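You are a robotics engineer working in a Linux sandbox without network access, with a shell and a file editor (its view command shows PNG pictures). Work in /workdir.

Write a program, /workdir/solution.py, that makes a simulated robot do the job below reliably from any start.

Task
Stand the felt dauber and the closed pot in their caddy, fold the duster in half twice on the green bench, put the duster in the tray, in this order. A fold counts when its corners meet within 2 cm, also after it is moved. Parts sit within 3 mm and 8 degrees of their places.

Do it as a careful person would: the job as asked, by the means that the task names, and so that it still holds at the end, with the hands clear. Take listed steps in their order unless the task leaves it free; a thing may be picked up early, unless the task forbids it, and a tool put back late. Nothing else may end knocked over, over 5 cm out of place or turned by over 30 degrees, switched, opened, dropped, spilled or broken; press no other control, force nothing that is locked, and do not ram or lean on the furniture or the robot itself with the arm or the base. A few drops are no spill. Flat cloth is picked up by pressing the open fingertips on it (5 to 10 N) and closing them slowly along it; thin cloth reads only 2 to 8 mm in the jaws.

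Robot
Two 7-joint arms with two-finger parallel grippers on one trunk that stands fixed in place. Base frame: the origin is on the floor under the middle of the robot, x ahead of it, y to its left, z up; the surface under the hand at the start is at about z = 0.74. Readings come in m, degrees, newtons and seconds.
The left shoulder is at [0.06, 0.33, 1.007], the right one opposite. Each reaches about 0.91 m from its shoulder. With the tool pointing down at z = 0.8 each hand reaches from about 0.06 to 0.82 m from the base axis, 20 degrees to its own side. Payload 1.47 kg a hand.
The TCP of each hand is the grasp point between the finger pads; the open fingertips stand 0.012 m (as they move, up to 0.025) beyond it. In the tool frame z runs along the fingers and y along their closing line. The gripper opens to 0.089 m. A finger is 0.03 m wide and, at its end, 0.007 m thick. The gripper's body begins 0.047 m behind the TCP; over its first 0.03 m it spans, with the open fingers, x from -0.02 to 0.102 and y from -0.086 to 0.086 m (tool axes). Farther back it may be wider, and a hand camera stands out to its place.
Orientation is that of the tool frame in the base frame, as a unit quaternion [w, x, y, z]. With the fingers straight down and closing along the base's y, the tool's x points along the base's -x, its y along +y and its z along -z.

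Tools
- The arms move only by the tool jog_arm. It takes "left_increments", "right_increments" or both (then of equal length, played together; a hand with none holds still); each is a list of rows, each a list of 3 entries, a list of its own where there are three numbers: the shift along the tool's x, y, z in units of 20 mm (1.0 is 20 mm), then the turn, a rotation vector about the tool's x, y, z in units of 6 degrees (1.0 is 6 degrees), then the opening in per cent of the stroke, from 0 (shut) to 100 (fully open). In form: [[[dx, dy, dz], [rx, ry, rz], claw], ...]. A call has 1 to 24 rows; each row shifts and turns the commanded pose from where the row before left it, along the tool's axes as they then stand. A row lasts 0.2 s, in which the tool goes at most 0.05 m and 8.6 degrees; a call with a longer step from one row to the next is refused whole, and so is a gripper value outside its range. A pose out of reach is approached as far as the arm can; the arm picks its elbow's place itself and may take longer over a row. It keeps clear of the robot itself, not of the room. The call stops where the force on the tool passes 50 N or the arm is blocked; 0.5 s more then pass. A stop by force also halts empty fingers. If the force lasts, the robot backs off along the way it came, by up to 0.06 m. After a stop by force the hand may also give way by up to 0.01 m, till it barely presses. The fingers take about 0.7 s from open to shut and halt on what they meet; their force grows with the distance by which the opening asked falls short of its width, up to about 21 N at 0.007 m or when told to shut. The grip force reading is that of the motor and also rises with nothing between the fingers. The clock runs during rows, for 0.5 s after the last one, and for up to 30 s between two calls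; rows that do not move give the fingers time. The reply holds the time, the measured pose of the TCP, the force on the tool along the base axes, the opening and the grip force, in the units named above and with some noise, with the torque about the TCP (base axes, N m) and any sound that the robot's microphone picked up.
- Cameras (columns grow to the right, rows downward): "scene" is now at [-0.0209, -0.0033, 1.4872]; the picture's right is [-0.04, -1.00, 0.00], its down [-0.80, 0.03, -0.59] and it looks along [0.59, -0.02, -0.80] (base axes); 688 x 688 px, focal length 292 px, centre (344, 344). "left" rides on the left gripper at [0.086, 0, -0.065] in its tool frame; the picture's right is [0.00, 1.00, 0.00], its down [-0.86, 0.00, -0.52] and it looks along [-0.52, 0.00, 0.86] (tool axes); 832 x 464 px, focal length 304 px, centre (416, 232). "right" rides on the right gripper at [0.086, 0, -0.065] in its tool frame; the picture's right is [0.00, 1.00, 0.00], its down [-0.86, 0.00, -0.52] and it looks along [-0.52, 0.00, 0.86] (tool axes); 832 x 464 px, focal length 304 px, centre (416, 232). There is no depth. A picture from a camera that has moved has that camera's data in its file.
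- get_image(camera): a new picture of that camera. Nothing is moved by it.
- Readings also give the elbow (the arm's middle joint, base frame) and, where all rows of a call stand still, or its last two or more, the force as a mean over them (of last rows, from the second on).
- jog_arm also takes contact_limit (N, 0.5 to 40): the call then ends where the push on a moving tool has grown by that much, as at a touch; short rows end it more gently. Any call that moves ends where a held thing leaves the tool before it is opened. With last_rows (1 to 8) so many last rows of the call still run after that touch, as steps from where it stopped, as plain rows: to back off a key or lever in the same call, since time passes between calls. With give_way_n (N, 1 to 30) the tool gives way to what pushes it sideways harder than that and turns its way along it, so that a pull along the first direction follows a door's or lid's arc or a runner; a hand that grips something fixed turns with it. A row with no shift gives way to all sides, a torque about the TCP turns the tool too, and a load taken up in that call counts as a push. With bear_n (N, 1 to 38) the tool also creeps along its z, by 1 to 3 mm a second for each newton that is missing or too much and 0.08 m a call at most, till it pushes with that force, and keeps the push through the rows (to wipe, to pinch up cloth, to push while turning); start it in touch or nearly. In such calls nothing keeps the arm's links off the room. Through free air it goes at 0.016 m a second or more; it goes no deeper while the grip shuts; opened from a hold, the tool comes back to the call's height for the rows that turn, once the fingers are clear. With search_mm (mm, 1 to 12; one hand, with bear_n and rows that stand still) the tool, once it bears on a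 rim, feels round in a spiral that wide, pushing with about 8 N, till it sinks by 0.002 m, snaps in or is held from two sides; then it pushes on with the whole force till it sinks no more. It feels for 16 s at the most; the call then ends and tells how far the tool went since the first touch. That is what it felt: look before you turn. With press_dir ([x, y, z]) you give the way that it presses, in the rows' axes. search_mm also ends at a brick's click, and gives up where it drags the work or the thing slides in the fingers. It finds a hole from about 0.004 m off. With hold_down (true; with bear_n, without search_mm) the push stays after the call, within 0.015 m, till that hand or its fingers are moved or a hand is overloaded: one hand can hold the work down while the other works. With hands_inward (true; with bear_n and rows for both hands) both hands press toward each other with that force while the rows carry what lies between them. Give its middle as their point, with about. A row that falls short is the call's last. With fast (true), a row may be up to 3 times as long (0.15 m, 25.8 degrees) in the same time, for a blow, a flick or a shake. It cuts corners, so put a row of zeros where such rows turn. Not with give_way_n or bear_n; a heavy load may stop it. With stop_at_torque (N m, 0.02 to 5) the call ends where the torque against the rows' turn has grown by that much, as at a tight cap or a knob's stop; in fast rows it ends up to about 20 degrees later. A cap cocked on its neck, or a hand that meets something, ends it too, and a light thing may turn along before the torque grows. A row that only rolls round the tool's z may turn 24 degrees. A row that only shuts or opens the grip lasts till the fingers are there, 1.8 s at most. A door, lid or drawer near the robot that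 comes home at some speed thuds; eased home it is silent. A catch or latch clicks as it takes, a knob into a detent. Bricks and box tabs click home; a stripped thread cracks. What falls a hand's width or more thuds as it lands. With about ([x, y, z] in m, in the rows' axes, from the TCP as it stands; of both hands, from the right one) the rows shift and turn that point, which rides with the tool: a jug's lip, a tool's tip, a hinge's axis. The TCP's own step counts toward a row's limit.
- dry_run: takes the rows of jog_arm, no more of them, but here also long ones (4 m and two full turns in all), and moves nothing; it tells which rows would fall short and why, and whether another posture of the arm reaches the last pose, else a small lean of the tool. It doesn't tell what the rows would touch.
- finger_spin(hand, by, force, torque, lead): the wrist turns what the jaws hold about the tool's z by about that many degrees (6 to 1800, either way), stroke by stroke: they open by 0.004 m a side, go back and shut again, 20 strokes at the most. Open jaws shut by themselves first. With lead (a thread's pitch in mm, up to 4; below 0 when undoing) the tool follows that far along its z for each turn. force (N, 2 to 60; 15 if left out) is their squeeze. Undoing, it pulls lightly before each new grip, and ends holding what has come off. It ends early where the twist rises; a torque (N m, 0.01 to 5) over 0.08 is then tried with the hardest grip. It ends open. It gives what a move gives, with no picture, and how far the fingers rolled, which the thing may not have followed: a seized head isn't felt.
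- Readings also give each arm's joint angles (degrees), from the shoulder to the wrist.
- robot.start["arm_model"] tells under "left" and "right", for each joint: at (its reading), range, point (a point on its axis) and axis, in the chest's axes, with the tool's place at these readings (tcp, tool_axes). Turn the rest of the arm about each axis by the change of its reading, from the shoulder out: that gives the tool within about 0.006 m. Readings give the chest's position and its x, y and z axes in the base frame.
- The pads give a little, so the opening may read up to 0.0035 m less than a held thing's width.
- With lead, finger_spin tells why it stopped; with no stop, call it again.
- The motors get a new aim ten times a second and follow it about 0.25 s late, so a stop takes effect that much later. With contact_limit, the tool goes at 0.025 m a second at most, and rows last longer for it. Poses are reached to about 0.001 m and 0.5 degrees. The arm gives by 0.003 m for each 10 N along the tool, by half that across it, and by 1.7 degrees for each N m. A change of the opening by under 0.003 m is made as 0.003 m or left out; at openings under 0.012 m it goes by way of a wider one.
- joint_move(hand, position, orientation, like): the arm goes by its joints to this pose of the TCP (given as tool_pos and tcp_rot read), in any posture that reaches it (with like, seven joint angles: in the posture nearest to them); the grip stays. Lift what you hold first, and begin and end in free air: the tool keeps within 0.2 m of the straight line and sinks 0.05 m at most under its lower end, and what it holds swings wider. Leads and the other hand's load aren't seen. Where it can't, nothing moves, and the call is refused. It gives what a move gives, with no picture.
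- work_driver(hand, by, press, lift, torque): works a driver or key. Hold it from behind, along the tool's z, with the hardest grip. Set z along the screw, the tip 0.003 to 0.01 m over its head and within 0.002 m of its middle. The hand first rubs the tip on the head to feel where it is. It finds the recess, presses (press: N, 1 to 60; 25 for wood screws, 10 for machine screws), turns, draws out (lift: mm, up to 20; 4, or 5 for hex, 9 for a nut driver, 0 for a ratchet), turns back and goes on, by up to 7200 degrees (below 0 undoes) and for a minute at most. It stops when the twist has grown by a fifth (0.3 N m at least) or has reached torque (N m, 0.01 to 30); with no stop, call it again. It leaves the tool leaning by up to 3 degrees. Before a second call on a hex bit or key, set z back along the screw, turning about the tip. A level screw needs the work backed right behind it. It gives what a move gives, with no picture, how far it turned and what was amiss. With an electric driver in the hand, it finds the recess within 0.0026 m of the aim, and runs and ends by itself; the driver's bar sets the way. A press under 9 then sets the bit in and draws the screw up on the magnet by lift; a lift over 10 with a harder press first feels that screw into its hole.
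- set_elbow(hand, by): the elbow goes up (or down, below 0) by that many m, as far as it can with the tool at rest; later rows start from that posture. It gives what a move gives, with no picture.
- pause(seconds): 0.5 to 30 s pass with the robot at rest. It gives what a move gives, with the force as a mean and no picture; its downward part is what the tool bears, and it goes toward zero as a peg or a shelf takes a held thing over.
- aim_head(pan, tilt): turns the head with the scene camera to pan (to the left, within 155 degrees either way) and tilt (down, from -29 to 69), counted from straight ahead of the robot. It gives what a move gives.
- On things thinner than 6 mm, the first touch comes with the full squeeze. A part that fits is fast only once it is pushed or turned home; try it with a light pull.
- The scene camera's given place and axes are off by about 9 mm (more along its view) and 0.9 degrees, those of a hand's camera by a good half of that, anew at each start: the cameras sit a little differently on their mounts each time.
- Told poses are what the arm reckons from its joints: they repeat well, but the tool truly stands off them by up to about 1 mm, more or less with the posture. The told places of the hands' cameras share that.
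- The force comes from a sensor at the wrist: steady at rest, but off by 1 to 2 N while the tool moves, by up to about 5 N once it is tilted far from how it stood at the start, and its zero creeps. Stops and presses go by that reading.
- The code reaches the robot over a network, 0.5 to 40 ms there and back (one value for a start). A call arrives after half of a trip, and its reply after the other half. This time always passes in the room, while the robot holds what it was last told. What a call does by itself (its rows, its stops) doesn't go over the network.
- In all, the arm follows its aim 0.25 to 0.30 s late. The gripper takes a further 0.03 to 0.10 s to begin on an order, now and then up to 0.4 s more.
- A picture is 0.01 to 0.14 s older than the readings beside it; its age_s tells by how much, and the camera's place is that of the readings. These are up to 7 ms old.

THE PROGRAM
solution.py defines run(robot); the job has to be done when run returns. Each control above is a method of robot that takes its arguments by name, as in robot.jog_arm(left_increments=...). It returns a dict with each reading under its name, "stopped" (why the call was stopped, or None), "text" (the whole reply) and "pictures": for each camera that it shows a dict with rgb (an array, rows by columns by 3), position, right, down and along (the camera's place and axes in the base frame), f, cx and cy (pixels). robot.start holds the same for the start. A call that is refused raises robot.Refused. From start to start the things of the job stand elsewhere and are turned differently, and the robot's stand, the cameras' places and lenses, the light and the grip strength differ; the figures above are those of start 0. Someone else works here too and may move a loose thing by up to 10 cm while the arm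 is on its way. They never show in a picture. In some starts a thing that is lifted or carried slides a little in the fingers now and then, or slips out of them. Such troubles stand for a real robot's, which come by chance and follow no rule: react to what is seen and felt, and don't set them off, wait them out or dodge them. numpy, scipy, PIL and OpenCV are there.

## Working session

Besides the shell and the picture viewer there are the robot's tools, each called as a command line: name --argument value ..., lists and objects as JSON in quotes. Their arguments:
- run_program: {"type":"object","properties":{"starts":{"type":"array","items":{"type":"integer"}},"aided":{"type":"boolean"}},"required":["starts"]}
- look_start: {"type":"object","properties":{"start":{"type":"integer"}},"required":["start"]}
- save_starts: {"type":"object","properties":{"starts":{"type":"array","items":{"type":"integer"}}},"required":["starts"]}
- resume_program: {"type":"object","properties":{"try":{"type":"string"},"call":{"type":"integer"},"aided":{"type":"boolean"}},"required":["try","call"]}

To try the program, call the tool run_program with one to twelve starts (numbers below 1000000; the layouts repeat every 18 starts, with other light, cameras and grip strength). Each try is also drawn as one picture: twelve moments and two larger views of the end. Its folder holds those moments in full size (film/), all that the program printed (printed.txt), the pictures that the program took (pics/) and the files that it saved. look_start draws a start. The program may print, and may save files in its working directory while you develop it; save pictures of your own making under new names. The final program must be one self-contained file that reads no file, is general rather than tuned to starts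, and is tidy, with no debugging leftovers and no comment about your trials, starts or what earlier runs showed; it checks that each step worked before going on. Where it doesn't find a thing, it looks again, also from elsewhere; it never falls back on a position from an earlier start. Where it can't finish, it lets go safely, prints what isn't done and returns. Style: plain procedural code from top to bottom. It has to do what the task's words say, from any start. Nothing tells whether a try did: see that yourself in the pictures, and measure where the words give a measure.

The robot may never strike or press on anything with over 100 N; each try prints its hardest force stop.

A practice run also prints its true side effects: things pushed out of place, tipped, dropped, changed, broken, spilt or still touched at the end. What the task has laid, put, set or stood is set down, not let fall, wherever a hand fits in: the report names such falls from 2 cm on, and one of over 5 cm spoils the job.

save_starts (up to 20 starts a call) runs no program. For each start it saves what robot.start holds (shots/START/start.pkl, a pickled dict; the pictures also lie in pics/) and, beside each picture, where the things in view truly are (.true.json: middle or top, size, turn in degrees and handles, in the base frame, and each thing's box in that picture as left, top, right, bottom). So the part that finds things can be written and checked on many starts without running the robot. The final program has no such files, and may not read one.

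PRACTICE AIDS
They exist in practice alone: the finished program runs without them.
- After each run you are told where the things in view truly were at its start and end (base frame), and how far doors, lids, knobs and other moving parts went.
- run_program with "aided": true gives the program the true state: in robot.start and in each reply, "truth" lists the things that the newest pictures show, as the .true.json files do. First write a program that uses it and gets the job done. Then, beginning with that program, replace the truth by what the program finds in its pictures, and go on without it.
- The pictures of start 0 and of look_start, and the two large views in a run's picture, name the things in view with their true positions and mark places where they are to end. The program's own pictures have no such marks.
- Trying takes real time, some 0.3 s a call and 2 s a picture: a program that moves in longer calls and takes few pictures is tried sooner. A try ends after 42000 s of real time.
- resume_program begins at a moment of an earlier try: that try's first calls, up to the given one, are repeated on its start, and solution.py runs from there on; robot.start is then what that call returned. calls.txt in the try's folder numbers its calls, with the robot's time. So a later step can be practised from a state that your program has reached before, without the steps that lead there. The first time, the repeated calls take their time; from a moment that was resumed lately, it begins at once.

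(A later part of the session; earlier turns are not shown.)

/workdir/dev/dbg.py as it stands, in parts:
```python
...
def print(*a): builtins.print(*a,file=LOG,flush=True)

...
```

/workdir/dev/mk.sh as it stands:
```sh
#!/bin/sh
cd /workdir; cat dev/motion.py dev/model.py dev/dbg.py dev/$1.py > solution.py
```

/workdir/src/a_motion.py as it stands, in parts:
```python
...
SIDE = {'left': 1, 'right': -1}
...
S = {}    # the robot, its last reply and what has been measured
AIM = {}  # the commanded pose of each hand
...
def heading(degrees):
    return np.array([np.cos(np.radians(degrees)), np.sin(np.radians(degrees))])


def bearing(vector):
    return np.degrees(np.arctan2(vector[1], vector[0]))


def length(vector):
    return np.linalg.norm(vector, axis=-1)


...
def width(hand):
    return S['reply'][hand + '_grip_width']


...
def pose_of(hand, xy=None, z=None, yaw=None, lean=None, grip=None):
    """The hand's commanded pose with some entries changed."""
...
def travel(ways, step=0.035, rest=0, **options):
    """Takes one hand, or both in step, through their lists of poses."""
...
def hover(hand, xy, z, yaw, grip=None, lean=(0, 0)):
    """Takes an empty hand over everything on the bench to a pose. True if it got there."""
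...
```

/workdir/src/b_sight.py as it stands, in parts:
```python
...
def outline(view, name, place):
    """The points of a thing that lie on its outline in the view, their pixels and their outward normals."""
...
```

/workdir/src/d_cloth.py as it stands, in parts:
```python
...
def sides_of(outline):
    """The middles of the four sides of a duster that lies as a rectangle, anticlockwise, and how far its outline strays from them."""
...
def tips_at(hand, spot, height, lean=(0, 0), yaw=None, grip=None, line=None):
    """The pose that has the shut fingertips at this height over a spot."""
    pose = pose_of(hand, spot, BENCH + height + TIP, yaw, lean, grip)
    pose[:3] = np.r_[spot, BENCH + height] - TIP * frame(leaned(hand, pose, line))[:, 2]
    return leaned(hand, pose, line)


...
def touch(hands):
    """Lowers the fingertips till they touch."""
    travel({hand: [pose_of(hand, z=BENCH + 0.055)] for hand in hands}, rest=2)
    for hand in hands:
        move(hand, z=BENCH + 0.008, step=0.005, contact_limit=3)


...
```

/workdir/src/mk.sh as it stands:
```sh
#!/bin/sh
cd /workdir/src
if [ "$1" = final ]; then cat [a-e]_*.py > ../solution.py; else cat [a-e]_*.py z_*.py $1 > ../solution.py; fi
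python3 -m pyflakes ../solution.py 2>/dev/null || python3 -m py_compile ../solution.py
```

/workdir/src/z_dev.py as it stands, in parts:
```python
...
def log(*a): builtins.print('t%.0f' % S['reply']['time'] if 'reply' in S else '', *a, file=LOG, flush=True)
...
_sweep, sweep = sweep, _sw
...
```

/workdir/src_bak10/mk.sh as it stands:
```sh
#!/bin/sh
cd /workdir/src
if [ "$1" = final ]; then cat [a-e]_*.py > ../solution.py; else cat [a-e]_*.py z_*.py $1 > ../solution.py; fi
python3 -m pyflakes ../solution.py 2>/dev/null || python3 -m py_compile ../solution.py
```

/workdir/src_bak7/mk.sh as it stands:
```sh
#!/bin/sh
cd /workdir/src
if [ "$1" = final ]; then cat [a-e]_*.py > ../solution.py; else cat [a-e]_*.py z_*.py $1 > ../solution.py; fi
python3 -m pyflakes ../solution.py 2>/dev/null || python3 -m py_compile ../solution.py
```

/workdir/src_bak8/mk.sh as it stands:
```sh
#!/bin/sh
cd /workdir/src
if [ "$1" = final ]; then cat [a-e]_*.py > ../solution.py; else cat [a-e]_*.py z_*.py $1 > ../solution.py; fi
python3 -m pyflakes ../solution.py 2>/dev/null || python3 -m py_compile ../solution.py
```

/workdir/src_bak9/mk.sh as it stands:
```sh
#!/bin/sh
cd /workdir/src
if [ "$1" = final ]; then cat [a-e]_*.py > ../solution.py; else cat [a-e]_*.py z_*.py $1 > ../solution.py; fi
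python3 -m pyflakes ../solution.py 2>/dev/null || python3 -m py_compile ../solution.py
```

```bash
cd /workdir; cp -r src src_bak11; cat > dev/b4.py <<'E'
class Over(Exception): pass
_sd = see_duster
def see_duster(*a):
    if S['reply']['time'] > 620: raise Over
    return _sd(*a)
def b2b(steps, turn, span, tilt, step=0.02):
    return travel({hand: [tips_at(hand, middle + side * span / 2 * heading(turn), height, -side * tilt * heading(turn), turn + 90 + 90 * side, grip)
                          for middle, height, grip in steps] for hand, side in SIDE.items()}, step)
def fold_strip(outline, opening):
    rng = np.random.default_rng(int(outline[0, 0] * 1e6))
    middles = sides_of(outline)[0]
    near, far = sorted(middles[np.argmin(length(middles[:2] - middles[2:]))::2], key=lambda middle: middle[0])
    turn = bearing(far - near); way = heading(turn - 90)
    hover('left', far - 0.1 * way, 0.87, turn + 180, opening); hover('right', near + 0.15 * way, 0.87, turn, opening)
    for k, code in zip((0, 8, -8, 4, -4), rng.permutation(16)):
        op, tilt, inset, F = [v[code >> i & 1] for i, v in enumerate(((49, 55), (2, 8), (0.02, 0.027), (7, 12)))]
        span = length(far - near) - 2 * inset - 0.002
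        middle = (near + far) / 2 - 0.001 * heading(turn) + k * 0.0129 * way
        if not b2b([(middle, 0.06, op)], turn, span, tilt, 0.035): log('BLOCK', op, tilt, inset); continue
        touch(list(SIDE)); _sweep({h: op for h in SIDE}, np.r_[1, 1, 1, np.linspace(1, 0, 8), 0, 0], F); w0 = [width(h) * 1000 for h in SIDE]
        travel({hand: [pose_of(hand, z=AIM[hand][2] + 0.004)] for hand in SIDE}, rest=3)
        log('TRIAL', k, op, tilt, int(inset * 1000), F, *['%.1f' % w for w in w0 + [width(h) * 1000 for h in SIDE]])
        _sweep({h: op for h in SIDE}, np.r_[0, 0, 0, np.linspace(0, 1, 8), 1], 5)
        b2b([(middle, 0.06, op)], turn, span, tilt, 0.035)
    raise Over
_dj = do_job
def do_job():
    try: return _dj()
    except Over: return 'time'
def stow(name): return True
E
cd src; sh mk.sh ../dev/b4.py
```

```text
(no output)
```

run_program --starts '[226,227,228,229,230,231,232,233,234,235,236,237]' --aided true

```text
start 226: the program ran to its end; ended at 469 s after 215 calls; force stops 0; side effects: none; picture: runs/161_start226/film.png
truly, at the start (base frame, m): caddy middle [0.469, -0.256, 0.748], turned -92.0 degrees; turned pot middle [0.392, -0.113, 0.759], turned -137.0 degrees; turned lid middle [0.342, -0.277, 0.756], turned -88.0 degrees; felt dauber middle [0.331, -0.351, 0.767], turned -37.0 degrees; duster middle [0.56, 0.101, 0.76], its own corners [[0.599, 0.137, 0.745], [0.66, 0.079, 0.76], [0.456, 0.049, 0.741], [0.549, 0.181, 0.743]], 28% lying open; green bench top [0.64, -0.37, 0.74], turned 180.0 degrees; tray top [0.647, -0.24, 0.745], turned -88.0 degrees; maple pillar middle [0.412, -0.423, 0.822], turned -90.0 degrees; maple pillar middle [0.412, -0.471, 0.822], turned -90.0 degrees; red candle middle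 [0.358, -0.423, 0.78], turned -90.0 degrees; maple pillar middle [0.412, -0.519, 0.822], turned -90.0 degrees; red candle middle [0.358, -0.471, 0.78], turned -90.0 degrees; maple pillar middle [0.412, -0.567, 0.822], turned -90.0 degrees; pillar rack middle [0.385, -0.495, 0.752], turned -90.0 degrees; red candle middle [0.358, -0.519, 0.78], turned -90.0 degrees; vane wheel middle [0.578, -0.48, 0.763], turned -90.0 degrees
truly, at the end (base frame, m): caddy middle [0.469, -0.256, 0.748], turned -92.0 degrees; turned pot middle [0.392, -0.113, 0.759], turned -137.0 degrees; turned lid middle [0.342, -0.277, 0.756], turned -88.0 degrees; felt dauber middle [0.331, -0.351, 0.767], turned -37.0 degrees; duster middle [0.405, 0.097, 0.743], its own corners [[0.447, -0.06, 0.744], [0.506, 0.228, 0.741], [0.508, 0.213, 0.744], [0.454, -0.044, 0.748]], 47% lying open; green bench top [0.64, -0.37, 0.74], turned 180.0 degrees; tray top [0.647, -0.24, 0.745], turned -88.0 degrees; maple pillar middle [0.412, -0.567, 0.822], turned -90.0 degrees; maple pillar middle [0.412, -0.519, 0.822], turned -90.0 degrees; maple pillar middle [0.412, -0.471, 0.822], turned -90.0 degrees; maple pillar middle [0.412, -0.423, 0.822], turned -90.0 degrees; red candle middle [0.358, -0.567, 0.78], turned -90.0 degrees; red candle middle [0.358, -0.519, 0.78], turned -90.0 degrees; turned tree middle [0.358, -0.646, 0.783], turned -90.0 degrees; red candle middle [0.358, -0.471, 0.78], turned -90.0 degrees; postal carton back bottom flap middle [0.391, 0.6, 0.751], turned to 0.0 degrees (shut 90.0, open 0.0)
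truly, parts that move: postal carton back bottom flap turns from 90 (shut) to 0 (open) degrees: 0 at the start, 0 to 0 on the way, 0 at the end; postal carton right bottom flap turns from 90 (shut) to 0 (open) degrees: -0 at the start, -0 to -0 on the way, -0 at the end; postal carton back wall turns from 90 (shut) to 0 (open) degrees: 178 at the start, 178 to 178 on the way, 178 at the end; postal carton back top flap turns from 90 (shut) to 0 (open) degrees: 0 at the start, 0 to 0 on the way, 0 at the end; postal carton right top flap turns from 90 (shut) to 0 (open) degrees: -0 at the start, -0 to -0 on the way, -0 at the end; postal carton front bottom flap turns from 90 (shut) to 0 (open) degrees: 0 at the start, 0 to 0 on the way, 0 at the end; postal carton left bottom flap turns from 90 (shut) to 0 (open) degrees: 0 at the start, 0 to 0 on the way, 0 at the end; postal carton left wall turns from 90 (shut) to 0 (open) degrees: 2 at the start, 2 to 2 on the way, 2 at the end
Not done: time.

start 227: the program ran to its end; ended at 663 s after 331 calls; force stops 0; side effects: none; picture: runs/161_start227/film.png
truly, at the start (base frame, m): caddy middle [0.335, -0.141, 0.748], turned -95.0 degrees; turned pot middle [0.237, -0.301, 0.759], turned 61.0 degrees; turned lid middle [0.231, -0.189, 0.756], turned -128.0 degrees; felt dauber middle [0.345, -0.034, 0.767], turned 106.0 degrees; duster middle [0.373, 0.157, 0.758], its own corners [[0.406, 0.203, 0.741], [0.467, 0.12, 0.763], [0.27, 0.104, 0.741], [0.341, 0.233, 0.741]], 27% lying open; green bench top [0.54, -0.32, 0.74], turned 180.0 degrees; tray top [0.54, -0.164, 0.745], turned -68.0 degrees; maple pillar middle [0.312, -0.373, 0.822], turned -90.0 degrees; maple pillar middle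 [0.312, -0.421, 0.822], turned -90.0 degrees; maple pillar middle [0.312, -0.469, 0.822], turned -90.0 degrees; red candle middle [0.258, -0.373, 0.78], turned -90.0 degrees; red candle middle [0.258, -0.421, 0.78], turned -90.0 degrees; tray middle [0.54, -0.164, 0.755], turned -68.0 degrees; maple pillar middle [0.312, -0.517, 0.822], turned -90.0 degrees; vane wheel middle [0.478, -0.43, 0.763], turned -90.0 degrees; pillar rack middle [0.285, -0.445, 0.752], turned -90.0 degrees
truly, at the end (base frame, m): caddy middle [0.335, -0.141, 0.748], turned -95.0 degrees; turned pot middle [0.237, -0.301, 0.759], turned 61.0 degrees; turned lid middle [0.231, -0.189, 0.756], turned -128.0 degrees; felt dauber middle [0.345, -0.034, 0.767], turned 106.0 degrees; duster middle [0.494, 0.152, 0.741], its own corners [[0.337, 0.311, 0.747], [0.338, -0.003, 0.744], [0.652, -0.006, 0.741], [0.63, 0.289, 0.756]], 98% lying open; green bench top [0.54, -0.32, 0.74], turned 180.0 degrees; tray top [0.54, -0.164, 0.745], turned -68.0 degrees; maple pillar middle [0.312, -0.517, 0.822], turned -90.0 degrees; maple pillar middle [0.312, -0.469, 0.822], turned -90.0 degrees; maple pillar middle [0.312, -0.421, 0.822], turned -90.0 degrees; red tape gun middle [0.404, 0.45, 0.769], turned 0.0 degrees; pyramid base middle [0.445, -0.64, 0.755], turned -90.0 degrees; maple pillar middle [0.312, -0.373, 0.822], turned -90.0 degrees; postal carton right wall middle [0.38, 0.62, 0.744], turned to 2.0 degrees (shut 90.0, open 0.0); postal carton back wall middle [0.38, 0.65, 0.751], turned to 178.0 degrees (shut 90.0, open 0.0); turned tree middle [0.258, -0.596, 0.783], turned -90.0 degrees
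truly, parts that move: postal carton right wall turns from 90 (shut) to 0 (open) degrees: 2 at the start, 2 to 2 on the way, 2 at the end; postal carton back wall turns from 90 (shut) to 0 (open) degrees: 178 at the start, 178 to 178 on the way, 178 at the end; postal carton right top flap turns from 90 (shut) to 0 (open) degrees: -0 at the start, -0 to -0 on the way, -0 at the end; postal carton back top flap turns from 90 (shut) to 0 (open) degrees: 0 at the start, 0 to 0 on the way, 0 at the end; postal carton right bottom flap turns from 90 (shut) to 0 (open) degrees: -0 at the start, -0 to -0 on the way, -0 at the end; postal carton back bottom flap turns from 90 (shut) to 0 (open) degrees: 0 at the start, 0 to 0 on the way, 0 at the end; postal carton left wall turns from 90 (shut) to 0 (open) degrees: 2 at the start, 2 to 2 on the way, 2 at the end; postal carton left top flap turns from 90 (shut) to 0 (open) degrees: 0 at the start, 0 to 0 on the way, 0 at the end
Not done: time.

start 228: the program ran to its end; ended at 473 s after 217 calls; force stops 0; side effects: none; picture: runs/161_start228/film.png
truly, at the start (base frame, m): caddy middle [0.362, -0.191, 0.748], turned -90.0 degrees; turned pot middle [0.374, -0.062, 0.759], turned 154.0 degrees; turned lid middle [0.27, -0.208, 0.756], turned 119.0 degrees; felt dauber middle [0.294, -0.285, 0.767], turned 69.0 degrees; duster middle [0.426, 0.143, 0.76], its own corners [[0.452, 0.2, 0.741], [0.522, 0.138, 0.761], [0.326, 0.075, 0.741], [0.396, 0.222, 0.741]], 27% lying open; green bench top [0.54, -0.32, 0.74], turned 180.0 degrees; tray top [0.554, -0.215, 0.745], turned -93.0 degrees; maple pillar middle [0.312, -0.373, 0.822], turned -90.0 degrees; maple pillar middle [0.312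, -0.421, 0.822], turned -90.0 degrees; vane wheel middle [0.478, -0.43, 0.763], turned -90.0 degrees; maple pillar middle [0.312, -0.469, 0.822], turned -90.0 degrees; tray middle [0.554, -0.215, 0.755], turned -93.0 degrees; maple pillar middle [0.312, -0.517, 0.822], turned -90.0 degrees; red candle middle [0.258, -0.373, 0.78], turned -90.0 degrees; red candle middle [0.258, -0.421, 0.78], turned -90.0 degrees; pillar rack middle [0.285, -0.445, 0.752], turned -90.0 degrees
truly, at the end (base frame, m): caddy middle [0.362, -0.191, 0.748], turned -90.0 degrees; turned pot middle [0.374, -0.062, 0.759], turned 154.0 degrees; turned lid middle [0.27, -0.208, 0.756], turned 119.0 degrees; felt dauber middle [0.294, -0.285, 0.767], turned 69.0 degrees; duster middle [0.4, 0.148, 0.744], its own corners [[0.463, 0.004, 0.745], [0.486, 0.278, 0.741], [0.486, 0.272, 0.741], [0.468, 0.011, 0.749]], 46% lying open; green bench top [0.54, -0.32, 0.74], turned 180.0 degrees; tray top [0.554, -0.215, 0.745], turned -93.0 degrees; maple pillar middle [0.312, -0.517, 0.822], turned -90.0 degrees; maple pillar middle [0.312, -0.469, 0.822], turned -90.0 degrees; maple pillar middle [0.312, -0.421, 0.822], turned -90.0 degrees; red tape gun middle [0.404, 0.45, 0.769], turned 0.0 degrees; pyramid base middle [0.445, -0.64, 0.755], turned -90.0 degrees; maple pillar middle [0.312, -0.373, 0.822], turned -90.0 degrees; postal carton back wall middle [0.38, 0.65, 0.751], turned to 178.0 degrees (shut 90.0, open 0.0); postal carton back top flap middle [0.469, 0.65, 0.751], turned to 0.0 degrees (shut 90.0, open 0.0); turned tree middle [0.258, -0.596, 0.783], turned -90.0 degrees
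truly, parts that move: postal carton right wall turns from 90 (shut) to 0 (open) degrees: 2 at the start, 2 to 2 on the way, 2 at the end; postal carton back wall turns from 90 (shut) to 0 (open) degrees: 178 at the start, 178 to 178 on the way, 178 at the end; postal carton right top flap turns from 90 (shut) to 0 (open) degrees: -0 at the start, -0 to -0 on the way, -0 at the end; postal carton back top flap turns from 90 (shut) to 0 (open) degrees: 0 at the start, 0 to 0 on the way, 0 at the end; postal carton right bottom flap turns from 90 (shut) to 0 (open) degrees: -0 at the start, -0 to -0 on the way, -0 at the end; postal carton back bottom flap turns from 90 (shut) to 0 (open) degrees: 0 at the start, 0 to 0 on the way, 0 at the end; postal carton left wall turns from 90 (shut) to 0 (open) degrees: 2 at the start, 2 to 2 on the way, 2 at the end; postal carton left top flap turns from 90 (shut) to 0 (open) degrees: 0 at the start, 0 to 0 on the way, 0 at the end
Not done: time.

start 229: the program ran to its end; ended at 380 s after 172 calls; force stops 0; side effects: none; picture: runs/161_start229/film.png
truly, at the start (base frame, m): caddy middle [0.362, -0.254, 0.748], turned -96.0 degrees; turned pot middle [0.344, -0.103, 0.759], turned 115.0 degrees; turned lid middle [0.254, -0.158, 0.756], turned -43.0 degrees; felt dauber middle [0.276, -0.243, 0.767], turned -179.0 degrees; duster middle [0.339, 0.118, 0.756], its own corners [[0.386, 0.133, 0.741], [0.436, 0.072, 0.763], [0.235, 0.087, 0.741], [0.288, 0.209, 0.741]], 29% lying open; green bench top [0.54, -0.32, 0.74], turned 180.0 degrees; tray top [0.554, -0.174, 0.745], turned -108.0 degrees; maple pillar middle [0.312, -0.373, 0.822], turned -90.0 degrees; maple pillar middle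 [0.312, -0.421, 0.822], turned -90.0 degrees; maple pillar middle [0.312, -0.469, 0.822], turned -90.0 degrees; red candle middle [0.258, -0.373, 0.78], turned -90.0 degrees; red candle middle [0.258, -0.421, 0.78], turned -90.0 degrees; vane wheel middle [0.478, -0.43, 0.763], turned -90.0 degrees; maple pillar middle [0.312, -0.517, 0.822], turned -90.0 degrees; tray middle [0.554, -0.174, 0.755], turned -108.0 degrees; pillar rack middle [0.285, -0.445, 0.752], turned -90.0 degrees
truly, at the end (base frame, m): caddy middle [0.362, -0.254, 0.748], turned -96.0 degrees; turned pot middle [0.344, -0.103, 0.759], turned 115.0 degrees; turned lid middle [0.254, -0.158, 0.756], turned -43.0 degrees; felt dauber middle [0.276, -0.243, 0.767], turned -179.0 degrees; duster middle [0.403, 0.14, 0.743], its own corners [[0.468, 0.002, 0.744], [0.478, 0.277, 0.741], [0.478, 0.274, 0.742], [0.47, 0.005, 0.744]], 45% lying open; green bench top [0.54, -0.32, 0.74], turned 180.0 degrees; tray top [0.554, -0.174, 0.745], turned -108.0 degrees; maple pillar middle [0.312, -0.517, 0.822], turned -90.0 degrees; maple pillar middle [0.312, -0.469, 0.822], turned -90.0 degrees; maple pillar middle [0.312, -0.421, 0.822], turned -90.0 degrees; red tape gun middle [0.404, 0.45, 0.769], turned 0.0 degrees; pyramid base middle [0.445, -0.64, 0.755], turned -90.0 degrees; postal carton right wall middle [0.38, 0.62, 0.744], turned to 2.0 degrees (shut 90.0, open 0.0); postal carton back wall middle [0.38, 0.65, 0.751], turned to 178.0 degrees (shut 90.0, open 0.0); maple pillar middle [0.312, -0.373, 0.822], turned -90.0 degrees; postal carton back top flap middle [0.469, 0.65, 0.751], turned to 0.0 degrees (shut 90.0, open 0.0)
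truly, parts that move: postal carton right wall turns from 90 (shut) to 0 (open) degrees: 2 at the start, 2 to 2 on the way, 2 at the end; postal carton right top flap turns from 90 (shut) to 0 (open) degrees: -0 at the start, -0 to -0 on the way, -0 at the end; postal carton back wall turns from 90 (shut) to 0 (open) degrees: 178 at the start, 178 to 178 on the way, 178 at the end; postal carton back top flap turns from 90 (shut) to 0 (open) degrees: 0 at the start, 0 to 0 on the way, 0 at the end; postal carton right bottom flap turns from 90 (shut) to 0 (open) degrees: -0 at the start, -0 to -0 on the way, -0 at the end; postal carton back bottom flap turns from 90 (shut) to 0 (open) degrees: 0 at the start, 0 to 0 on the way, 0 at the end; postal carton left wall turns from 90 (shut) to 0 (open) degrees: 2 at the start, 2 to 2 on the way, 2 at the end; postal carton left top flap turns from 90 (shut) to 0 (open) degrees: 0 at the start, 0 to 0 on the way, 0 at the end
Not done: time.

start 230: the program ran to its end; ended at 403 s after 174 calls; force stops 0; side effects: none; picture: runs/161_start230/film.png
truly, at the start (base frame, m): caddy middle [0.379, -0.198, 0.748], turned -100.0 degrees; turned pot middle [0.334, -0.01, 0.759], turned 93.0 degrees; turned lid middle [0.229, -0.037, 0.756], turned -78.0 degrees; felt dauber middle [0.291, -0.254, 0.767], turned 161.0 degrees; duster middle [0.383, 0.165, 0.756], its own corners [[0.423, 0.178, 0.741], [0.479, 0.126, 0.767], [0.268, 0.14, 0.741], [0.371, 0.252, 0.741]], 28% lying open; green bench top [0.54, -0.27, 0.74], turned 180.0 degrees; tray top [0.576, -0.152, 0.745], turned -98.0 degrees; maple pillar middle [0.312, -0.323, 0.822], turned -90.0 degrees; vane wheel middle [0.478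, -0.38, 0.763], turned -90.0 degrees; tray middle [0.576, -0.152, 0.755], turned -98.0 degrees; maple pillar middle [0.312, -0.371, 0.822], turned -90.0 degrees; maple pillar middle [0.312, -0.419, 0.822], turned -90.0 degrees; red candle middle [0.258, -0.323, 0.78], turned -90.0 degrees; maple pillar middle [0.312, -0.467, 0.822], turned -90.0 degrees; red candle middle [0.258, -0.371, 0.78], turned -90.0 degrees; pillar rack middle [0.285, -0.395, 0.752], turned -90.0 degrees
truly, at the end (base frame, m): caddy middle [0.379, -0.198, 0.748], turned -100.0 degrees; turned pot middle [0.334, -0.01, 0.759], turned 93.0 degrees; turned lid middle [0.229, -0.037, 0.756], turned -78.0 degrees; felt dauber middle [0.291, -0.254, 0.767], turned 161.0 degrees; duster middle [0.401, 0.193, 0.743], its own corners [[0.466, 0.048, 0.741], [0.481, 0.324, 0.745], [0.484, 0.323, 0.747], [0.471, 0.057, 0.742]], 45% lying open; green bench top [0.54, -0.27, 0.74], turned 180.0 degrees; tray top [0.576, -0.152, 0.745], turned -98.0 degrees; maple pillar middle [0.312, -0.467, 0.822], turned -90.0 degrees; red tape gun middle [0.404, 0.5, 0.769], turned 0.0 degrees; maple pillar middle [0.312, -0.419, 0.822], turned -90.0 degrees; pyramid base middle [0.445, -0.59, 0.755], turned -90.0 degrees; fan shaft middle [0.258, -0.734, 0.825], turned -90.0 degrees; turned tree middle [0.258, -0.546, 0.783], turned -90.0 degrees; turned tree middle [0.258, -0.593, 0.783], turned -90.0 degrees; maple pillar middle [0.312, -0.371, 0.822], turned -90.0 degrees; turned tree middle [0.258, -0.64, 0.783], turned -90.0 degrees
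truly, parts that move: postal carton back wall turns from 90 (shut) to 0 (open) degrees: 178 at the start, 178 to 178 on the way, 178 at the end; postal carton back top flap turns from 90 (shut) to 0 (open) degrees: 0 at the start, 0 to 0 on the way, 0 at the end; postal carton back bottom flap turns from 90 (shut) to 0 (open) degrees: 0 at the start, 0 to 0 on the way, 0 at the end; postal carton left wall turns from 90 (shut) to 0 (open) degrees: 2 at the start, 2 to 2 on the way, 2 at the end; postal carton left top flap turns from 90 (shut) to 0 (open) degrees: 0 at the start, 0 to 0 on the way, 0 at the end; postal carton front bottom flap turns from 90 (shut) to 0 (open) degrees: 0 at the start, 0 to 0 on the way, 0 at the end
Not done: time.

start 231: the program ran to its end; ended at 389 s after 178 calls; force stops 0; side effects: none; picture: runs/161_start231/film.png
truly, at the start (base frame, m): caddy middle [0.438, -0.146, 0.748], turned -92.0 degrees; turned pot middle [0.386, 0.039, 0.759], turned -133.0 degrees; turned lid middle [0.35, -0.149, 0.756], turned -88.0 degrees; felt dauber middle [0.357, -0.258, 0.767], turned -164.0 degrees; duster middle [0.46, 0.248, 0.757], its own corners [[0.49, 0.302, 0.741], [0.559, 0.223, 0.763], [0.369, 0.167, 0.741], [0.426, 0.317, 0.741]], 28% lying open; green bench top [0.64, -0.27, 0.74], turned 180.0 degrees; tray top [0.633, -0.104, 0.745], turned -96.0 degrees; maple pillar middle [0.412, -0.323, 0.822], turned -90.0 degrees; maple pillar middle [0.412, -0.371, 0.822], turned -90.0 degrees; maple pillar middle [0.412, -0.419, 0.822], turned -90.0 degrees; red candle middle [0.358, -0.323, 0.78], turned -90.0 degrees; red candle middle [0.358, -0.371, 0.78], turned -90.0 degrees; maple pillar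 middle [0.412, -0.467, 0.822], turned -90.0 degrees; red candle middle [0.358, -0.419, 0.78], turned -90.0 degrees; pillar rack middle [0.385, -0.395, 0.752], turned -90.0 degrees; vane wheel middle [0.578, -0.38, 0.763], turned -90.0 degrees
truly, at the end (base frame, m): caddy middle [0.438, -0.146, 0.748], turned -92.0 degrees; turned pot middle [0.348, 0.02, 0.759], turned -103.0 degrees; turned lid middle [0.35, -0.149, 0.756], turned -88.0 degrees; felt dauber middle [0.357, -0.258, 0.767], turned -164.0 degrees; duster middle [0.414, 0.198, 0.743], its own corners [[0.473, 0.053, 0.741], [0.501, 0.331, 0.743], [0.502, 0.329, 0.743], [0.478, 0.059, 0.741]], 46% lying open; green bench top [0.64, -0.27, 0.74], turned 180.0 degrees; tray top [0.633, -0.104, 0.745], turned -96.0 degrees; maple pillar middle [0.412, -0.467, 0.822], turned -90.0 degrees; fan shaft middle [0.358, -0.734, 0.825], turned -90.0 degrees; maple pillar middle [0.412, -0.419, 0.822], turned -90.0 degrees; turned tree middle [0.358, -0.546, 0.783], turned -90.0 degrees; turned tree middle [0.358, -0.593, 0.783], turned -90.0 degrees; turned tree middle [0.358, -0.64, 0.783], turned -90.0 degrees; red candle middle [0.358, -0.467, 0.78], turned -90.0 degrees; maple pillar middle [0.412, -0.371, 0.822], turned -90.0 degrees; turned tree middle [0.358, -0.687, 0.783], turned -90.0 degrees
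truly, parts that move: postal carton back bottom flap turns from 90 (shut) to 0 (open) degrees: 0 at the start, 0 to 0 on the way, 0 at the end; postal carton back wall turns from 90 (shut) to 0 (open) degrees: 178 at the start, 178 to 178 on the way, 178 at the end; postal carton back top flap turns from 90 (shut) to 0 (open) degrees: 0 at the start, 0 to 0 on the way, 0 at the end; postal carton front bottom flap turns from 90 (shut) to 0 (open) degrees: 0 at the start, 0 to 0 on the way, 0 at the end; postal carton left bottom flap turns from 90 (shut) to 0 (open) degrees: 0 at the start, 0 to 0 on the way, 0 at the end
Not done: time.

start 232: the program ran to its end; ended at 450 s after 209 calls; force stops 0; side effects: none; picture: runs/161_start232/film.png
truly, at the start (base frame, m): caddy middle [0.443, -0.146, 0.748], turned -100.0 degrees; turned pot middle [0.346, -0.168, 0.759], turned 165.0 degrees; turned lid middle [0.419, -0.015, 0.756], turned 44.0 degrees; felt dauber middle [0.394, -0.253, 0.767], turned -131.0 degrees; duster middle [0.442, 0.207, 0.754], its own corners [[0.511, 0.195, 0.742], [0.531, 0.154, 0.761], [0.318, 0.185, 0.741], [0.442, 0.3, 0.741]], 30% lying open; green bench top [0.64, -0.27, 0.74], turned 180.0 degrees; tray top [0.642, -0.118, 0.745], turned -76.0 degrees; maple pillar middle [0.412, -0.323, 0.822], turned -90.0 degrees; maple pillar middle [0.412, -0.371, 0.822], turned -90.0 degrees; red candle middle [0.358, -0.323, 0.78], turned -90.0 degrees; maple pillar middle [0.412, -0.419, 0.822], turned -90.0 degrees; red candle middle [0.358, -0.371, 0.78], turned -90.0 degrees; maple pillar middle [0.412, -0.467, 0.822], turned -90.0 degrees; pillar rack middle [0.385, -0.395, 0.752], turned -90.0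 degrees; red candle middle [0.358, -0.419, 0.78], turned -90.0 degrees; vane wheel middle [0.578, -0.38, 0.763], turned -90.0 degrees
truly, at the end (base frame, m): caddy middle [0.443, -0.146, 0.748], turned -100.0 degrees; turned pot middle [0.346, -0.168, 0.759], turned 165.0 degrees; turned lid middle [0.419, -0.015, 0.756], turned 44.0 degrees; felt dauber middle [0.394, -0.253, 0.767], turned -131.0 degrees; duster middle [0.403, 0.193, 0.743], its own corners [[0.469, 0.057, 0.742], [0.458, 0.041, 0.742], [0.491, 0.324, 0.741], [0.49, 0.322, 0.742]], 45% lying open; green bench top [0.64, -0.27, 0.74], turned 180.0 degrees; tray top [0.642, -0.118, 0.745], turned -76.0 degrees; maple pillar middle [0.412, -0.467, 0.822], turned -90.0 degrees; fan shaft middle [0.358, -0.734, 0.825], turned -90.0 degrees; maple pillar middle [0.412, -0.419, 0.822], turned -90.0 degrees; turned tree middle [0.358, -0.546, 0.783], turned -90.0 degrees; turned tree middle [0.358, -0.593, 0.783], turned -90.0 degrees; turned tree middle [0.358, -0.64, 0.783], turned -90.0 degrees; red candle middle [0.358, -0.467, 0.78], turned -90.0 degrees; maple pillar middle [0.412, -0.371, 0.822], turned -90.0 degrees; turned tree middle [0.358, -0.687, 0.783], turned -90.0 degrees
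truly, parts that move: postal carton back bottom flap turns from 90 (shut) to 0 (open) degrees: 0 at the start, 0 to 0 on the way, 0 at the end; postal carton back wall turns from 90 (shut) to 0 (open) degrees: 178 at the start, 178 to 178 on the way, 178 at the end; postal carton back top flap turns from 90 (shut) to 0 (open) degrees: 0 at the start, 0 to 0 on the way, 0 at the end; postal carton front bottom flap turns from 90 (shut) to 0 (open) degrees: 0 at the start, 0 to 0 on the way, 0 at the end; postal carton left bottom flap turns from 90 (shut) to 0 (open) degrees: 0 at the start, 0 to 0 on the way, 0 at the end
Not done: time.

start 233: the program ran to its end; ended at 479 s after 229 calls; force stops 0; side effects: none; picture: runs/161_start233/film.png
truly, at the start (base frame, m): caddy middle [0.446, -0.238, 0.748], turned -93.0 degrees; turned pot middle [0.414, -0.117, 0.759], turned -85.0 degrees; turned lid middle [0.338, -0.058, 0.756], turned 94.0 degrees; felt dauber middle [0.444, -0.362, 0.767], turned -46.0 degrees; duster middle [0.421, 0.124, 0.755], its own corners [[0.469, 0.142, 0.741], [0.524, 0.085, 0.765], [0.32, 0.093, 0.742], [0.384, 0.208, 0.741]], 28% lying open; green bench top [0.64, -0.37, 0.74], turned 180.0 degrees; tray top [0.646, -0.225, 0.745], turned -66.0 degrees; maple pillar middle [0.412, -0.423, 0.822], turned -90.0 degrees; maple pillar middle [0.412, -0.471, 0.822], turned -90.0 degrees; red candle middle [0.358, -0.423, 0.78], turned -90.0 degrees; maple pillar middle [0.412, -0.519, 0.822], turned -90.0 degrees; tray middle [0.646, -0.225, 0.755], turned -66.0 degrees; red candle middle [0.358, -0.471, 0.78], turned -90.0 degrees; vane wheel middle [0.578, -0.48, 0.763], turned -90.0 degrees; pillar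 rack middle [0.385, -0.495, 0.752], turned -90.0 degrees; maple pillar middle [0.412, -0.567, 0.822], turned -90.0 degrees
truly, at the end (base frame, m): caddy middle [0.446, -0.238, 0.748], turned -93.0 degrees; turned pot middle [0.414, -0.117, 0.759], turned -85.0 degrees; turned lid middle [0.293, -0.059, 0.756], turned 98.0 degrees; felt dauber middle [0.444, -0.362, 0.767], turned -46.0 degrees; duster middle [0.404, 0.115, 0.743], its own corners [[0.456, -0.048, 0.742], [0.48, 0.259, 0.741], [0.481, 0.256, 0.741], [0.47, -0.017, 0.751]], 48% lying open; green bench top [0.64, -0.37, 0.74], turned 180.0 degrees; tray top [0.646, -0.225, 0.745], turned -66.0 degrees; maple pillar middle [0.412, -0.567, 0.822], turned -90.0 degrees; maple pillar middle [0.412, -0.519, 0.822], turned -90.0 degrees; maple pillar middle [0.412, -0.471, 0.822], turned -90.0 degrees; maple pillar middle [0.412, -0.423, 0.822], turned -90.0 degrees; red candle middle [0.358, -0.567, 0.78], turned -90.0 degrees; red candle middle [0.358, -0.519, 0.78], turned -90.0 degrees; turned tree middle [0.358, -0.646, 0.783], turned -90.0 degrees; red candle middle [0.358, -0.471, 0.78], turned -90.0 degrees; postal carton back bottom flap middle [0.391, 0.6, 0.751], turned to 0.0 degrees (shut 90.0, open 0.0)
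truly, parts that move: postal carton back bottom flap turns from 90 (shut) to 0 (open) degrees: 0 at the start, 0 to 0 on the way, 0 at the end; postal carton right bottom flap turns from 90 (shut) to 0 (open) degrees: -0 at the start, -0 to -0 on the way, -0 at the end; postal carton back wall turns from 90 (shut) to 0 (open) degrees: 178 at the start, 178 to 178 on the way, 178 at the end; postal carton back top flap turns from 90 (shut) to 0 (open) degrees: 0 at the start, 0 to 0 on the way, 0 at the end; postal carton front bottom flap turns from 90 (shut) to 0 (open) degrees: 0 at the start, 0 to 0 on the way, 0 at the end; postal carton left bottom flap turns from 90 (shut) to 0 (open) degrees: 0 at the start, 0 to 0 on the way, 0 at the end; postal carton left wall turns from 90 (shut) to 0 (open) degrees: 2 at the start, 2 to 2 on the way, 2 at the end; postal carton left top flap turns from 90 (shut) to 0 (open) degrees: 0 at the start, 0 to 0 on the way, 0 at the end
Not done: time.

start 234: the program ran to its end; ended at 344 s after 158 calls; force stops 0; side effects: none; picture: runs/161_start234/film.png
truly, at the start (base frame, m): caddy middle [0.496, -0.263, 0.748], turned -86.0 degrees; turned pot middle [0.501, -0.103, 0.759], turned -87.0 degrees; turned lid middle [0.41, -0.083, 0.756], turned -51.0 degrees; felt dauber middle [0.403, -0.231, 0.767], turned -127.0 degrees; duster middle [0.547, 0.089, 0.759], its own corners [[0.579, 0.126, 0.743], [0.646, 0.093, 0.761], [0.447, 0.03, 0.741], [0.511, 0.157, 0.744]], 25% lying open; green bench top [0.69, -0.37, 0.74], turned 180.0 degrees; tray top [0.69, -0.236, 0.745], turned -115.0 degrees; maple pillar middle [0.462, -0.423, 0.822], turned -90.0 degrees; maple pillar middle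 [0.462, -0.471, 0.822], turned -90.0 degrees; red candle middle [0.408, -0.423, 0.78], turned -90.0 degrees; red candle middle [0.408, -0.471, 0.78], turned -90.0 degrees; maple pillar middle [0.462, -0.519, 0.822], turned -90.0 degrees; red tape gun middle [0.554, 0.4, 0.769], turned 0.0 degrees; red candle middle [0.408, -0.519, 0.78], turned -90.0 degrees; pillar rack middle [0.435, -0.495, 0.752], turned -90.0 degrees; maple pillar middle [0.462, -0.567, 0.822], turned -90.0 degrees
truly, at the end (base frame, m): caddy middle [0.496, -0.263, 0.748], turned -86.0 degrees; turned pot middle [0.501, -0.103, 0.759], turned -87.0 degrees; turned lid middle [0.41, -0.083, 0.756], turned -51.0 degrees; felt dauber middle [0.403, -0.231, 0.767], turned -127.0 degrees; duster middle [0.443, 0.118, 0.744], its own corners [[0.497, -0.033, 0.743], [0.526, 0.253, 0.741], [0.527, 0.25, 0.752], [0.502, -0.03, 0.744]], 45% lying open; green bench top [0.69, -0.37, 0.74], turned 180.0 degrees; tray top [0.69, -0.236, 0.745], turned -115.0 degrees; maple pillar middle [0.462, -0.567, 0.822], turned -90.0 degrees; maple pillar middle [0.462, -0.519, 0.822], turned -90.0 degrees; maple pillar middle [0.462, -0.471, 0.822], turned -90.0 degrees; maple pillar middle [0.462, -0.423, 0.822], turned -90.0 degrees; red candle middle [0.408, -0.567, 0.78], turned -90.0 degrees; red candle middle [0.408, -0.519, 0.78], turned -90.0 degrees; turned tree middle [0.408, -0.646, 0.783], turned -90.0 degrees; red candle middle [0.408, -0.471, 0.78], turned -90.0 degrees; turned tree middle [0.408, -0.693, 0.783], turned -90.0 degrees
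truly, parts that move: postal carton right bottom flap turns from 90 (shut) to 0 (open) degrees: -0 at the start, -0 to -0 on the way, -0 at the end; postal carton back bottom flap turns from 90 (shut) to 0 (open) degrees: 0 at the start, 0 to 0 on the way, 0 at the end; postal carton right wall turns from 90 (shut) to 0 (open) degrees: 2 at the start, 2 to 2 on the way, 2 at the end; postal carton back wall turns from 90 (shut) to 0 (open) degrees: 178 at the start, 178 to 178 on the way, 178 at the end; postal carton back top flap turns from 90 (shut) to 0 (open) degrees: 0 at the start, 0 to 0 on the way, 0 at the end; postal carton front bottom flap turns from 90 (shut) to 0 (open) degrees: 0 at the start, 0 to 0 on the way, 0 at the end; postal carton left bottom flap turns from 90 (shut) to 0 (open) degrees: 0 at the start, 0 to 0 on the way, 0 at the end; postal carton left wall turns from 90 (shut) to 0 (open) degrees: 2 at the start, 2 to 2 on the way, 2 at the end
Not done: time.

start 235: the program ran to its end; ended at 476 s after 206 calls; force stops 0; side effects: none; picture: runs/161_start235/film.png
truly, at the start (base frame, m): caddy middle [0.397, -0.249, 0.748], turned -96.0 degrees; turned pot middle [0.304, -0.088, 0.759], turned -106.0 degrees; turned lid middle [0.295, -0.236, 0.756], turned -151.0 degrees; felt dauber middle [0.398, -0.358, 0.767], turned 32.0 degrees; duster middle [0.403, 0.031, 0.756], its own corners [[0.436, 0.053, 0.741], [0.491, -0.007, 0.764], [0.294, -0.011, 0.741], [0.383, 0.107, 0.741]], 26% lying open; green bench top [0.59, -0.37, 0.74], turned 180.0 degrees; tray top [0.581, -0.246, 0.745], turned -82.0 degrees; maple pillar middle [0.362, -0.471, 0.822], turned -90.0 degrees; maple pillar middle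 [0.362, -0.423, 0.822], turned -90.0 degrees; maple pillar middle [0.362, -0.519, 0.822], turned -90.0 degrees; maple pillar middle [0.362, -0.567, 0.822], turned -90.0 degrees; vane wheel middle [0.528, -0.48, 0.763], turned -90.0 degrees; red candle middle [0.308, -0.423, 0.78], turned -90.0 degrees; pillar rack middle [0.335, -0.495, 0.752], turned -90.0 degrees; pyramid base middle [0.495, -0.69, 0.755], turned -90.0 degrees; tray middle [0.581, -0.246, 0.755], turned -82.0 degrees
truly, at the end (base frame, m): caddy middle [0.397, -0.249, 0.748], turned -96.0 degrees; turned pot middle [0.304, -0.088, 0.759], turned -106.0 degrees; turned lid middle [0.295, -0.236, 0.756], turned -151.0 degrees; felt dauber middle [0.398, -0.358, 0.767], turned 32.0 degrees; duster middle [0.403, 0.105, 0.744], its own corners [[0.459, -0.043, 0.746], [0.487, 0.238, 0.741], [0.489, 0.237, 0.741], [0.469, -0.033, 0.744]], 46% lying open; green bench top [0.59, -0.37, 0.74], turned 180.0 degrees; tray top [0.581, -0.246, 0.745], turned -82.0 degrees; maple pillar middle [0.362, -0.567, 0.822], turned -90.0 degrees; maple pillar middle [0.362, -0.519, 0.822], turned -90.0 degrees; maple pillar middle [0.362, -0.471, 0.822], turned -90.0 degrees; maple pillar middle [0.362, -0.423, 0.822], turned -90.0 degrees; red candle middle [0.308, -0.567, 0.78], turned -90.0 degrees; red candle middle [0.308, -0.519, 0.78], turned -90.0 degrees; postal carton back wall middle [0.43, 0.6, 0.751], turned to 178.0 degrees (shut 90.0, open 0.0); turned tree middle [0.308, -0.646, 0.783], turned -90.0 degrees; postal carton right wall middle [0.43, 0.57, 0.744], turned to 2.0 degrees (shut 90.0, open 0.0)
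truly, parts that move: postal carton back wall turns from 90 (shut) to 0 (open) degrees: 178 at the start, 178 to 178 on the way, 178 at the end; postal carton right wall turns from 90 (shut) to 0 (open) degrees: 2 at the start, 2 to 2 on the way, 2 at the end; postal carton back bottom flap turns from 90 (shut) to 0 (open) degrees: 0 at the start, 0 to 0 on the way, 0 at the end; postal carton back top flap turns from 90 (shut) to 0 (open) degrees: 0 at the start, 0 to 0 on the way, 0 at the end; postal carton front bottom flap turns from 90 (shut) to 0 (open) degrees: 0 at the start, 0 to 0 on the way, 0 at the end; postal carton left wall turns from 90 (shut) to 0 (open) degrees: 2 at the start, 2 to 2 on the way, 2 at the end; postal carton left bottom flap turns from 90 (shut) to 0 (open) degrees: 0 at the start, 0 to 0 on the way, 0 at the end; postal carton left top flap turns from 90 (shut) to 0 (open) degrees: 0 at the start, 0 to 0 on the way, 0 at the end
Not done: time.

start 236: the program ran to its end; ended at 377 s after 173 calls; force stops 0; side effects: none; picture: runs/161_start236/film.png
truly, at the start (base frame, m): caddy middle [0.46, -0.245, 0.748], turned -75.0 degrees; turned pot middle [0.45, -0.071, 0.759], turned 76.0 degrees; turned lid middle [0.348, -0.209, 0.756], turned -109.0 degrees; felt dauber middle [0.335, -0.069, 0.767], turned -178.0 degrees; duster middle [0.507, 0.125, 0.756], its own corners [[0.525, 0.175, 0.741], [0.609, 0.163, 0.755], [0.42, 0.036, 0.741], [0.459, 0.19, 0.741]], 27% lying open; green bench top [0.64, -0.32, 0.74], turned 180.0 degrees; tray top [0.649, -0.207, 0.745], turned -81.0 degrees; maple pillar middle [0.412, -0.373, 0.822], turned -90.0 degrees; maple pillar middle [0.412, -0.421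, 0.822], turned -90.0 degrees; red candle middle [0.358, -0.373, 0.78], turned -90.0 degrees; maple pillar middle [0.412, -0.469, 0.822], turned -90.0 degrees; red candle middle [0.358, -0.421, 0.78], turned -90.0 degrees; red tape gun middle [0.504, 0.45, 0.769], turned 0.0 degrees; maple pillar middle [0.412, -0.517, 0.822], turned -90.0 degrees; red candle middle [0.358, -0.469, 0.78], turned -90.0 degrees; pillar rack middle [0.385, -0.445, 0.752], turned -90.0 degrees
truly, at the end (base frame, m): caddy middle [0.46, -0.245, 0.748], turned -75.0 degrees; turned pot middle [0.45, -0.071, 0.759], turned 76.0 degrees; turned lid middle [0.348, -0.209, 0.756], turned -109.0 degrees; felt dauber middle [0.335, -0.069, 0.767], turned -178.0 degrees; duster middle [0.411, 0.141, 0.743], its own corners [[0.474, -0.001, 0.741], [0.496, 0.278, 0.741], [0.495, 0.275, 0.743], [0.478, 0.009, 0.743]], 46% lying open; green bench top [0.64, -0.32, 0.74], turned 180.0 degrees; tray top [0.649, -0.207, 0.745], turned -81.0 degrees; maple pillar middle [0.412, -0.517, 0.822], turned -90.0 degrees; maple pillar middle [0.412, -0.469, 0.822], turned -90.0 degrees; maple pillar middle [0.412, -0.421, 0.822], turned -90.0 degrees; turned tree middle [0.358, -0.596, 0.783], turned -90.0 degrees; red candle middle [0.358, -0.517, 0.78], turned -90.0 degrees; turned tree middle [0.358, -0.643, 0.783], turned -90.0 degrees; red candle middle [0.358, -0.469, 0.78], turned -90.0 degrees; maple pillar middle [0.412, -0.373, 0.822], turned -90.0 degrees; fan shaft middle [0.358, -0.784, 0.825], turned -90.0 degrees
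truly, parts that move: postal carton right bottom flap turns from 90 (shut) to 0 (open) degrees: -0 at the start, -0 to -0 on the way, -0 at the end; postal carton back bottom flap turns from 90 (shut) to 0 (open) degrees: 0 at the start, 0 to 0 on the way, 0 at the end; postal carton right wall turns from 90 (shut) to 0 (open) degrees: 2 at the start, 2 to 2 on the way, 2 at the end; postal carton back wall turns from 90 (shut) to 0 (open) degrees: 178 at the start, 178 to 178 on the way, 178 at the end; postal carton back top flap turns from 90 (shut) to 0 (open) degrees: 0 at the start, 0 to 0 on the way, 0 at the end; postal carton front bottom flap turns from 90 (shut) to 0 (open) degrees: 0 at the start, 0 to 0 on the way, 0 at the end; postal carton left wall turns from 90 (shut) to 0 (open) degrees: 2 at the start, 2 to 2 on the way, 2 at the end; postal carton left top flap turns from 90 (shut) to 0 (open) degrees: 0 at the start, 0 to 0 on the way, 0 at the end
Not done: time.

start 237: the program ran to its end; ended at 357 s after 155 calls; force stops 0; side effects: none; picture: runs/161_start237/film.png
truly, at the start (base frame, m): caddy middle [0.4, -0.1, 0.748], turned -90.0 degrees; turned pot middle [0.301, -0.05, 0.759], turned 38.0 degrees; turned lid middle [0.372, 0.063, 0.756], turned -110.0 degrees; felt dauber middle [0.384, -0.203, 0.767], turned 22.0 degrees; duster middle [0.463, 0.233, 0.756], its own corners [[0.508, 0.251, 0.741], [0.549, 0.168, 0.761], [0.335, 0.225, 0.741], [0.469, 0.322, 0.741]], 29% lying open; green bench top [0.59, -0.22, 0.74], turned 180.0 degrees; tray top [0.589, -0.086, 0.745], turned -80.0 degrees; maple pillar middle [0.362, -0.273, 0.822], turned -90.0 degrees; maple pillar middle [0.362, -0.321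, 0.822], turned -90.0 degrees; tray middle [0.589, -0.086, 0.755], turned -80.0 degrees; red candle middle [0.308, -0.273, 0.78], turned -90.0 degrees; maple pillar middle [0.362, -0.369, 0.822], turned -90.0 degrees; red candle middle [0.308, -0.321, 0.78], turned -90.0 degrees; vane wheel middle [0.528, -0.33, 0.763], turned -90.0 degrees; maple pillar middle [0.362, -0.417, 0.822], turned -90.0 degrees; pillar rack middle [0.335, -0.345, 0.752], turned -90.0 degrees
truly, at the end (base frame, m): caddy middle [0.4, -0.1, 0.748], turned -90.0 degrees; turned pot middle [0.301, -0.05, 0.759], turned 38.0 degrees; turned lid middle [0.372, 0.063, 0.756], turned -110.0 degrees; felt dauber middle [0.384, -0.203, 0.767], turned 22.0 degrees; duster middle [0.397, 0.264, 0.743], its own corners [[0.453, 0.113, 0.742], [0.487, 0.401, 0.742], [0.488, 0.393, 0.753], [0.457, 0.121, 0.742]], 46% lying open; green bench top [0.59, -0.22, 0.74], turned 180.0 degrees; tray top [0.589, -0.086, 0.745], turned -80.0 degrees; fan shaft middle [0.308, -0.684, 0.825], turned -90.0 degrees; maple pillar middle [0.362, -0.417, 0.822], turned -90.0 degrees; red tape gun middle [0.454, 0.55, 0.769], turned 0.0 degrees; turned tree middle [0.308, -0.543, 0.783], turned -90.0 degrees; turned tree middle [0.308, -0.59, 0.783], turned -90.0 degrees; turned tree middle [0.308, -0.496, 0.783], turned -90.0 degrees; turned tree middle [0.308, -0.637, 0.783], turned -90.0 degrees; maple pillar middle [0.362, -0.369, 0.822], turned -90.0 degrees; pyramid base middle [0.495, -0.54, 0.755], turned -90.0 degrees
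truly, parts that move: postal carton right bottom flap turns from 90 (shut) to 0 (open) degrees: -0 at the start, -0 to -0 on the way, -0 at the end; postal carton back wall turns from 90 (shut) to 0 (open) degrees: 178 at the start, 178 to 178 on the way, 178 at the end; postal carton back bottom flap turns from 90 (shut) to 0 (open) degrees: 0 at the start, 0 to 0 on the way, 0 at the end; postal carton back top flap turns from 90 (shut) to 0 (open) degrees: 0 at the start, 0 to 0 on the way, 0 at the end
Not done: time.
```

```bash
cd /workdir/runs; cat > ../dev/tr.py <<'E'
import sys,glob,numpy as np
T=np.array([[float(x) for x in l.split()[2:]] for r in sys.argv[1:] for p in glob.glob('/workdir/runs/%s_*/log.txt'%r) for l in open(p) if 'TRIAL' in l])
cl=lambda w:'thin %2d ok %2d mid %2d jam %2d'%((w<2.45).sum(),((w>=2.45)&(w<7.5)).sum(),((w>=7.5)&(w<9.5)).sum(),(w>=9.5).sum())
for c,n in enumerate(['k','op','tilt','inset','F']):
    for v in np.unique(T[:,c]): m=T[:,c]==v; print('%5s %3d n%2d | far %s | near %s'%(n,v,m.sum(),cl(T[m,7]),cl(T[m,8])))
for key in np.unique(T[:,1:5],axis=0):
    m=(T[:,1:5]==key).all(1); print(key.astype(int),' '.join('%d:%.1f/%.1f'%(t[0],t[7],t[8]) for t in T[m]))
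E
python3 ../dev/tr.py 161; grep -c BLOCK 161_*/log.txt | tr '\n' ' '
```

```text
    k  -8 n11 | far thin  3 ok  7 mid  0 jam  1 | near thin  6 ok  5 mid  0 jam  0
    k  -4 n11 | far thin  4 ok  6 mid  1 jam  0 | near thin  0 ok 11 mid  0 jam  0
    k   0 n11 | far thin  8 ok  3 mid  0 jam  0 | near thin  6 ok  4 mid  1 jam  0
    k   4 n11 | far thin  2 ok  4 mid  0 jam  5 | near thin  1 ok  8 mid  1 jam  1
    k   8 n11 | far thin  3 ok  6 mid  1 jam  1 | near thin  5 ok  6 mid  0 jam  0
   op  49 n31 | far thin 13 ok 14 mid  1 jam  3 | near thin 13 ok 16 mid  2 jam  0
   op  55 n24 | far thin  7 ok 12 mid  1 jam  4 | near thin  5 ok 18 mid  0 jam  1
 tilt   2 n30 | far thin 13 ok 11 mid  1 jam  5 | near thin 10 ok 19 mid  1 jam  0
 tilt   8 n25 | far thin  7 ok 15 mid  1 jam  2 | near thin  8 ok 15 mid  1 jam  1
inset  20 n33 | far thin 11 ok 17 mid  0 jam  5 | near thin 12 ok 19 mid  1 jam  1
inset  27 n22 | far thin  9 ok  9 mid  2 jam  2 | near thin  6 ok 15 mid  1 jam  0
    F   7 n24 | far thin 12 ok  8 mid  0 jam  4 | near thin  7 ok 16 mid  1 jam  0
    F  12 n31 | far thin  8 ok 18 mid  2 jam  3 | near thin 11 ok 18 mid  1 jam  1
[49  2 20  7] 0:2.0/2.0 4:11.6/6.4 8:2.4/2.8 -4:3.6/2.9
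[49  2 20 12] -4:2.3/3.1 -4:2.0/2.7 4:12.4/3.6 8:5.3/1.9 0:1.9/1.9
[49  2 27  7] 0:2.4/1.9 0:1.9/1.9 -8:4.0/2.0
[49  2 27 12] 4:12.0/3.6 0:2.4/7.6 4:5.6/6.9 -8:1.9/1.9
[49  8 20  7] 4:2.7/7.6 -8:3.2/4.4 -8:2.8/2.0 -8:1.7/4.3 8:1.9/2.8 4:1.9/1.9
[49  8 20 12] 8:7.3/1.9 8:5.2/2.0 8:5.6/2.0 -4:3.1/6.0 -4:3.3/2.6
[49  8 27  7] 8:1.9/6.0
[49  8 27 12] -8:3.2/2.0 8:7.5/5.6 8:3.6/4.3
[55  2 20  7] 8:12.5/2.0 -8:6.8/2.9 -8:10.1/3.1
[55  2 20 12] -8:5.1/0.0 -4:6.4/5.2 -4:2.8/2.8
[55  2 27  7] 4:2.0/2.7 -4:0.0/3.1
[55  2 27 12] -8:0.0/2.0 8:2.7/7.2 -4:7.6/3.6 -4:1.9/2.8 4:5.6/6.0 4:5.3/6.3
[55  8 20  7] 0:1.9/5.3 0:2.0/2.9
[55  8 20 12] -4:3.5/2.7 0:6.0/4.8 0:2.0/1.5 0:7.2/2.4 4:12.7/11.5
[55  8 27  7] -8:3.2/3.2 4:12.4/3.1 0:5.0/2.6
161_start226/log.txt:0 161_start227/log.txt:0 161_start228/log.txt:0 161_start229/log.txt:0 161_start230/log.txt:0 161_start231/log.txt:0 161_start232/log.txt:0 161_start233/log.txt:0 161_start234/log.txt:0 161_start235/log.txt:0 161_start236/log.txt:0 161_start237/log.txt:0 
```

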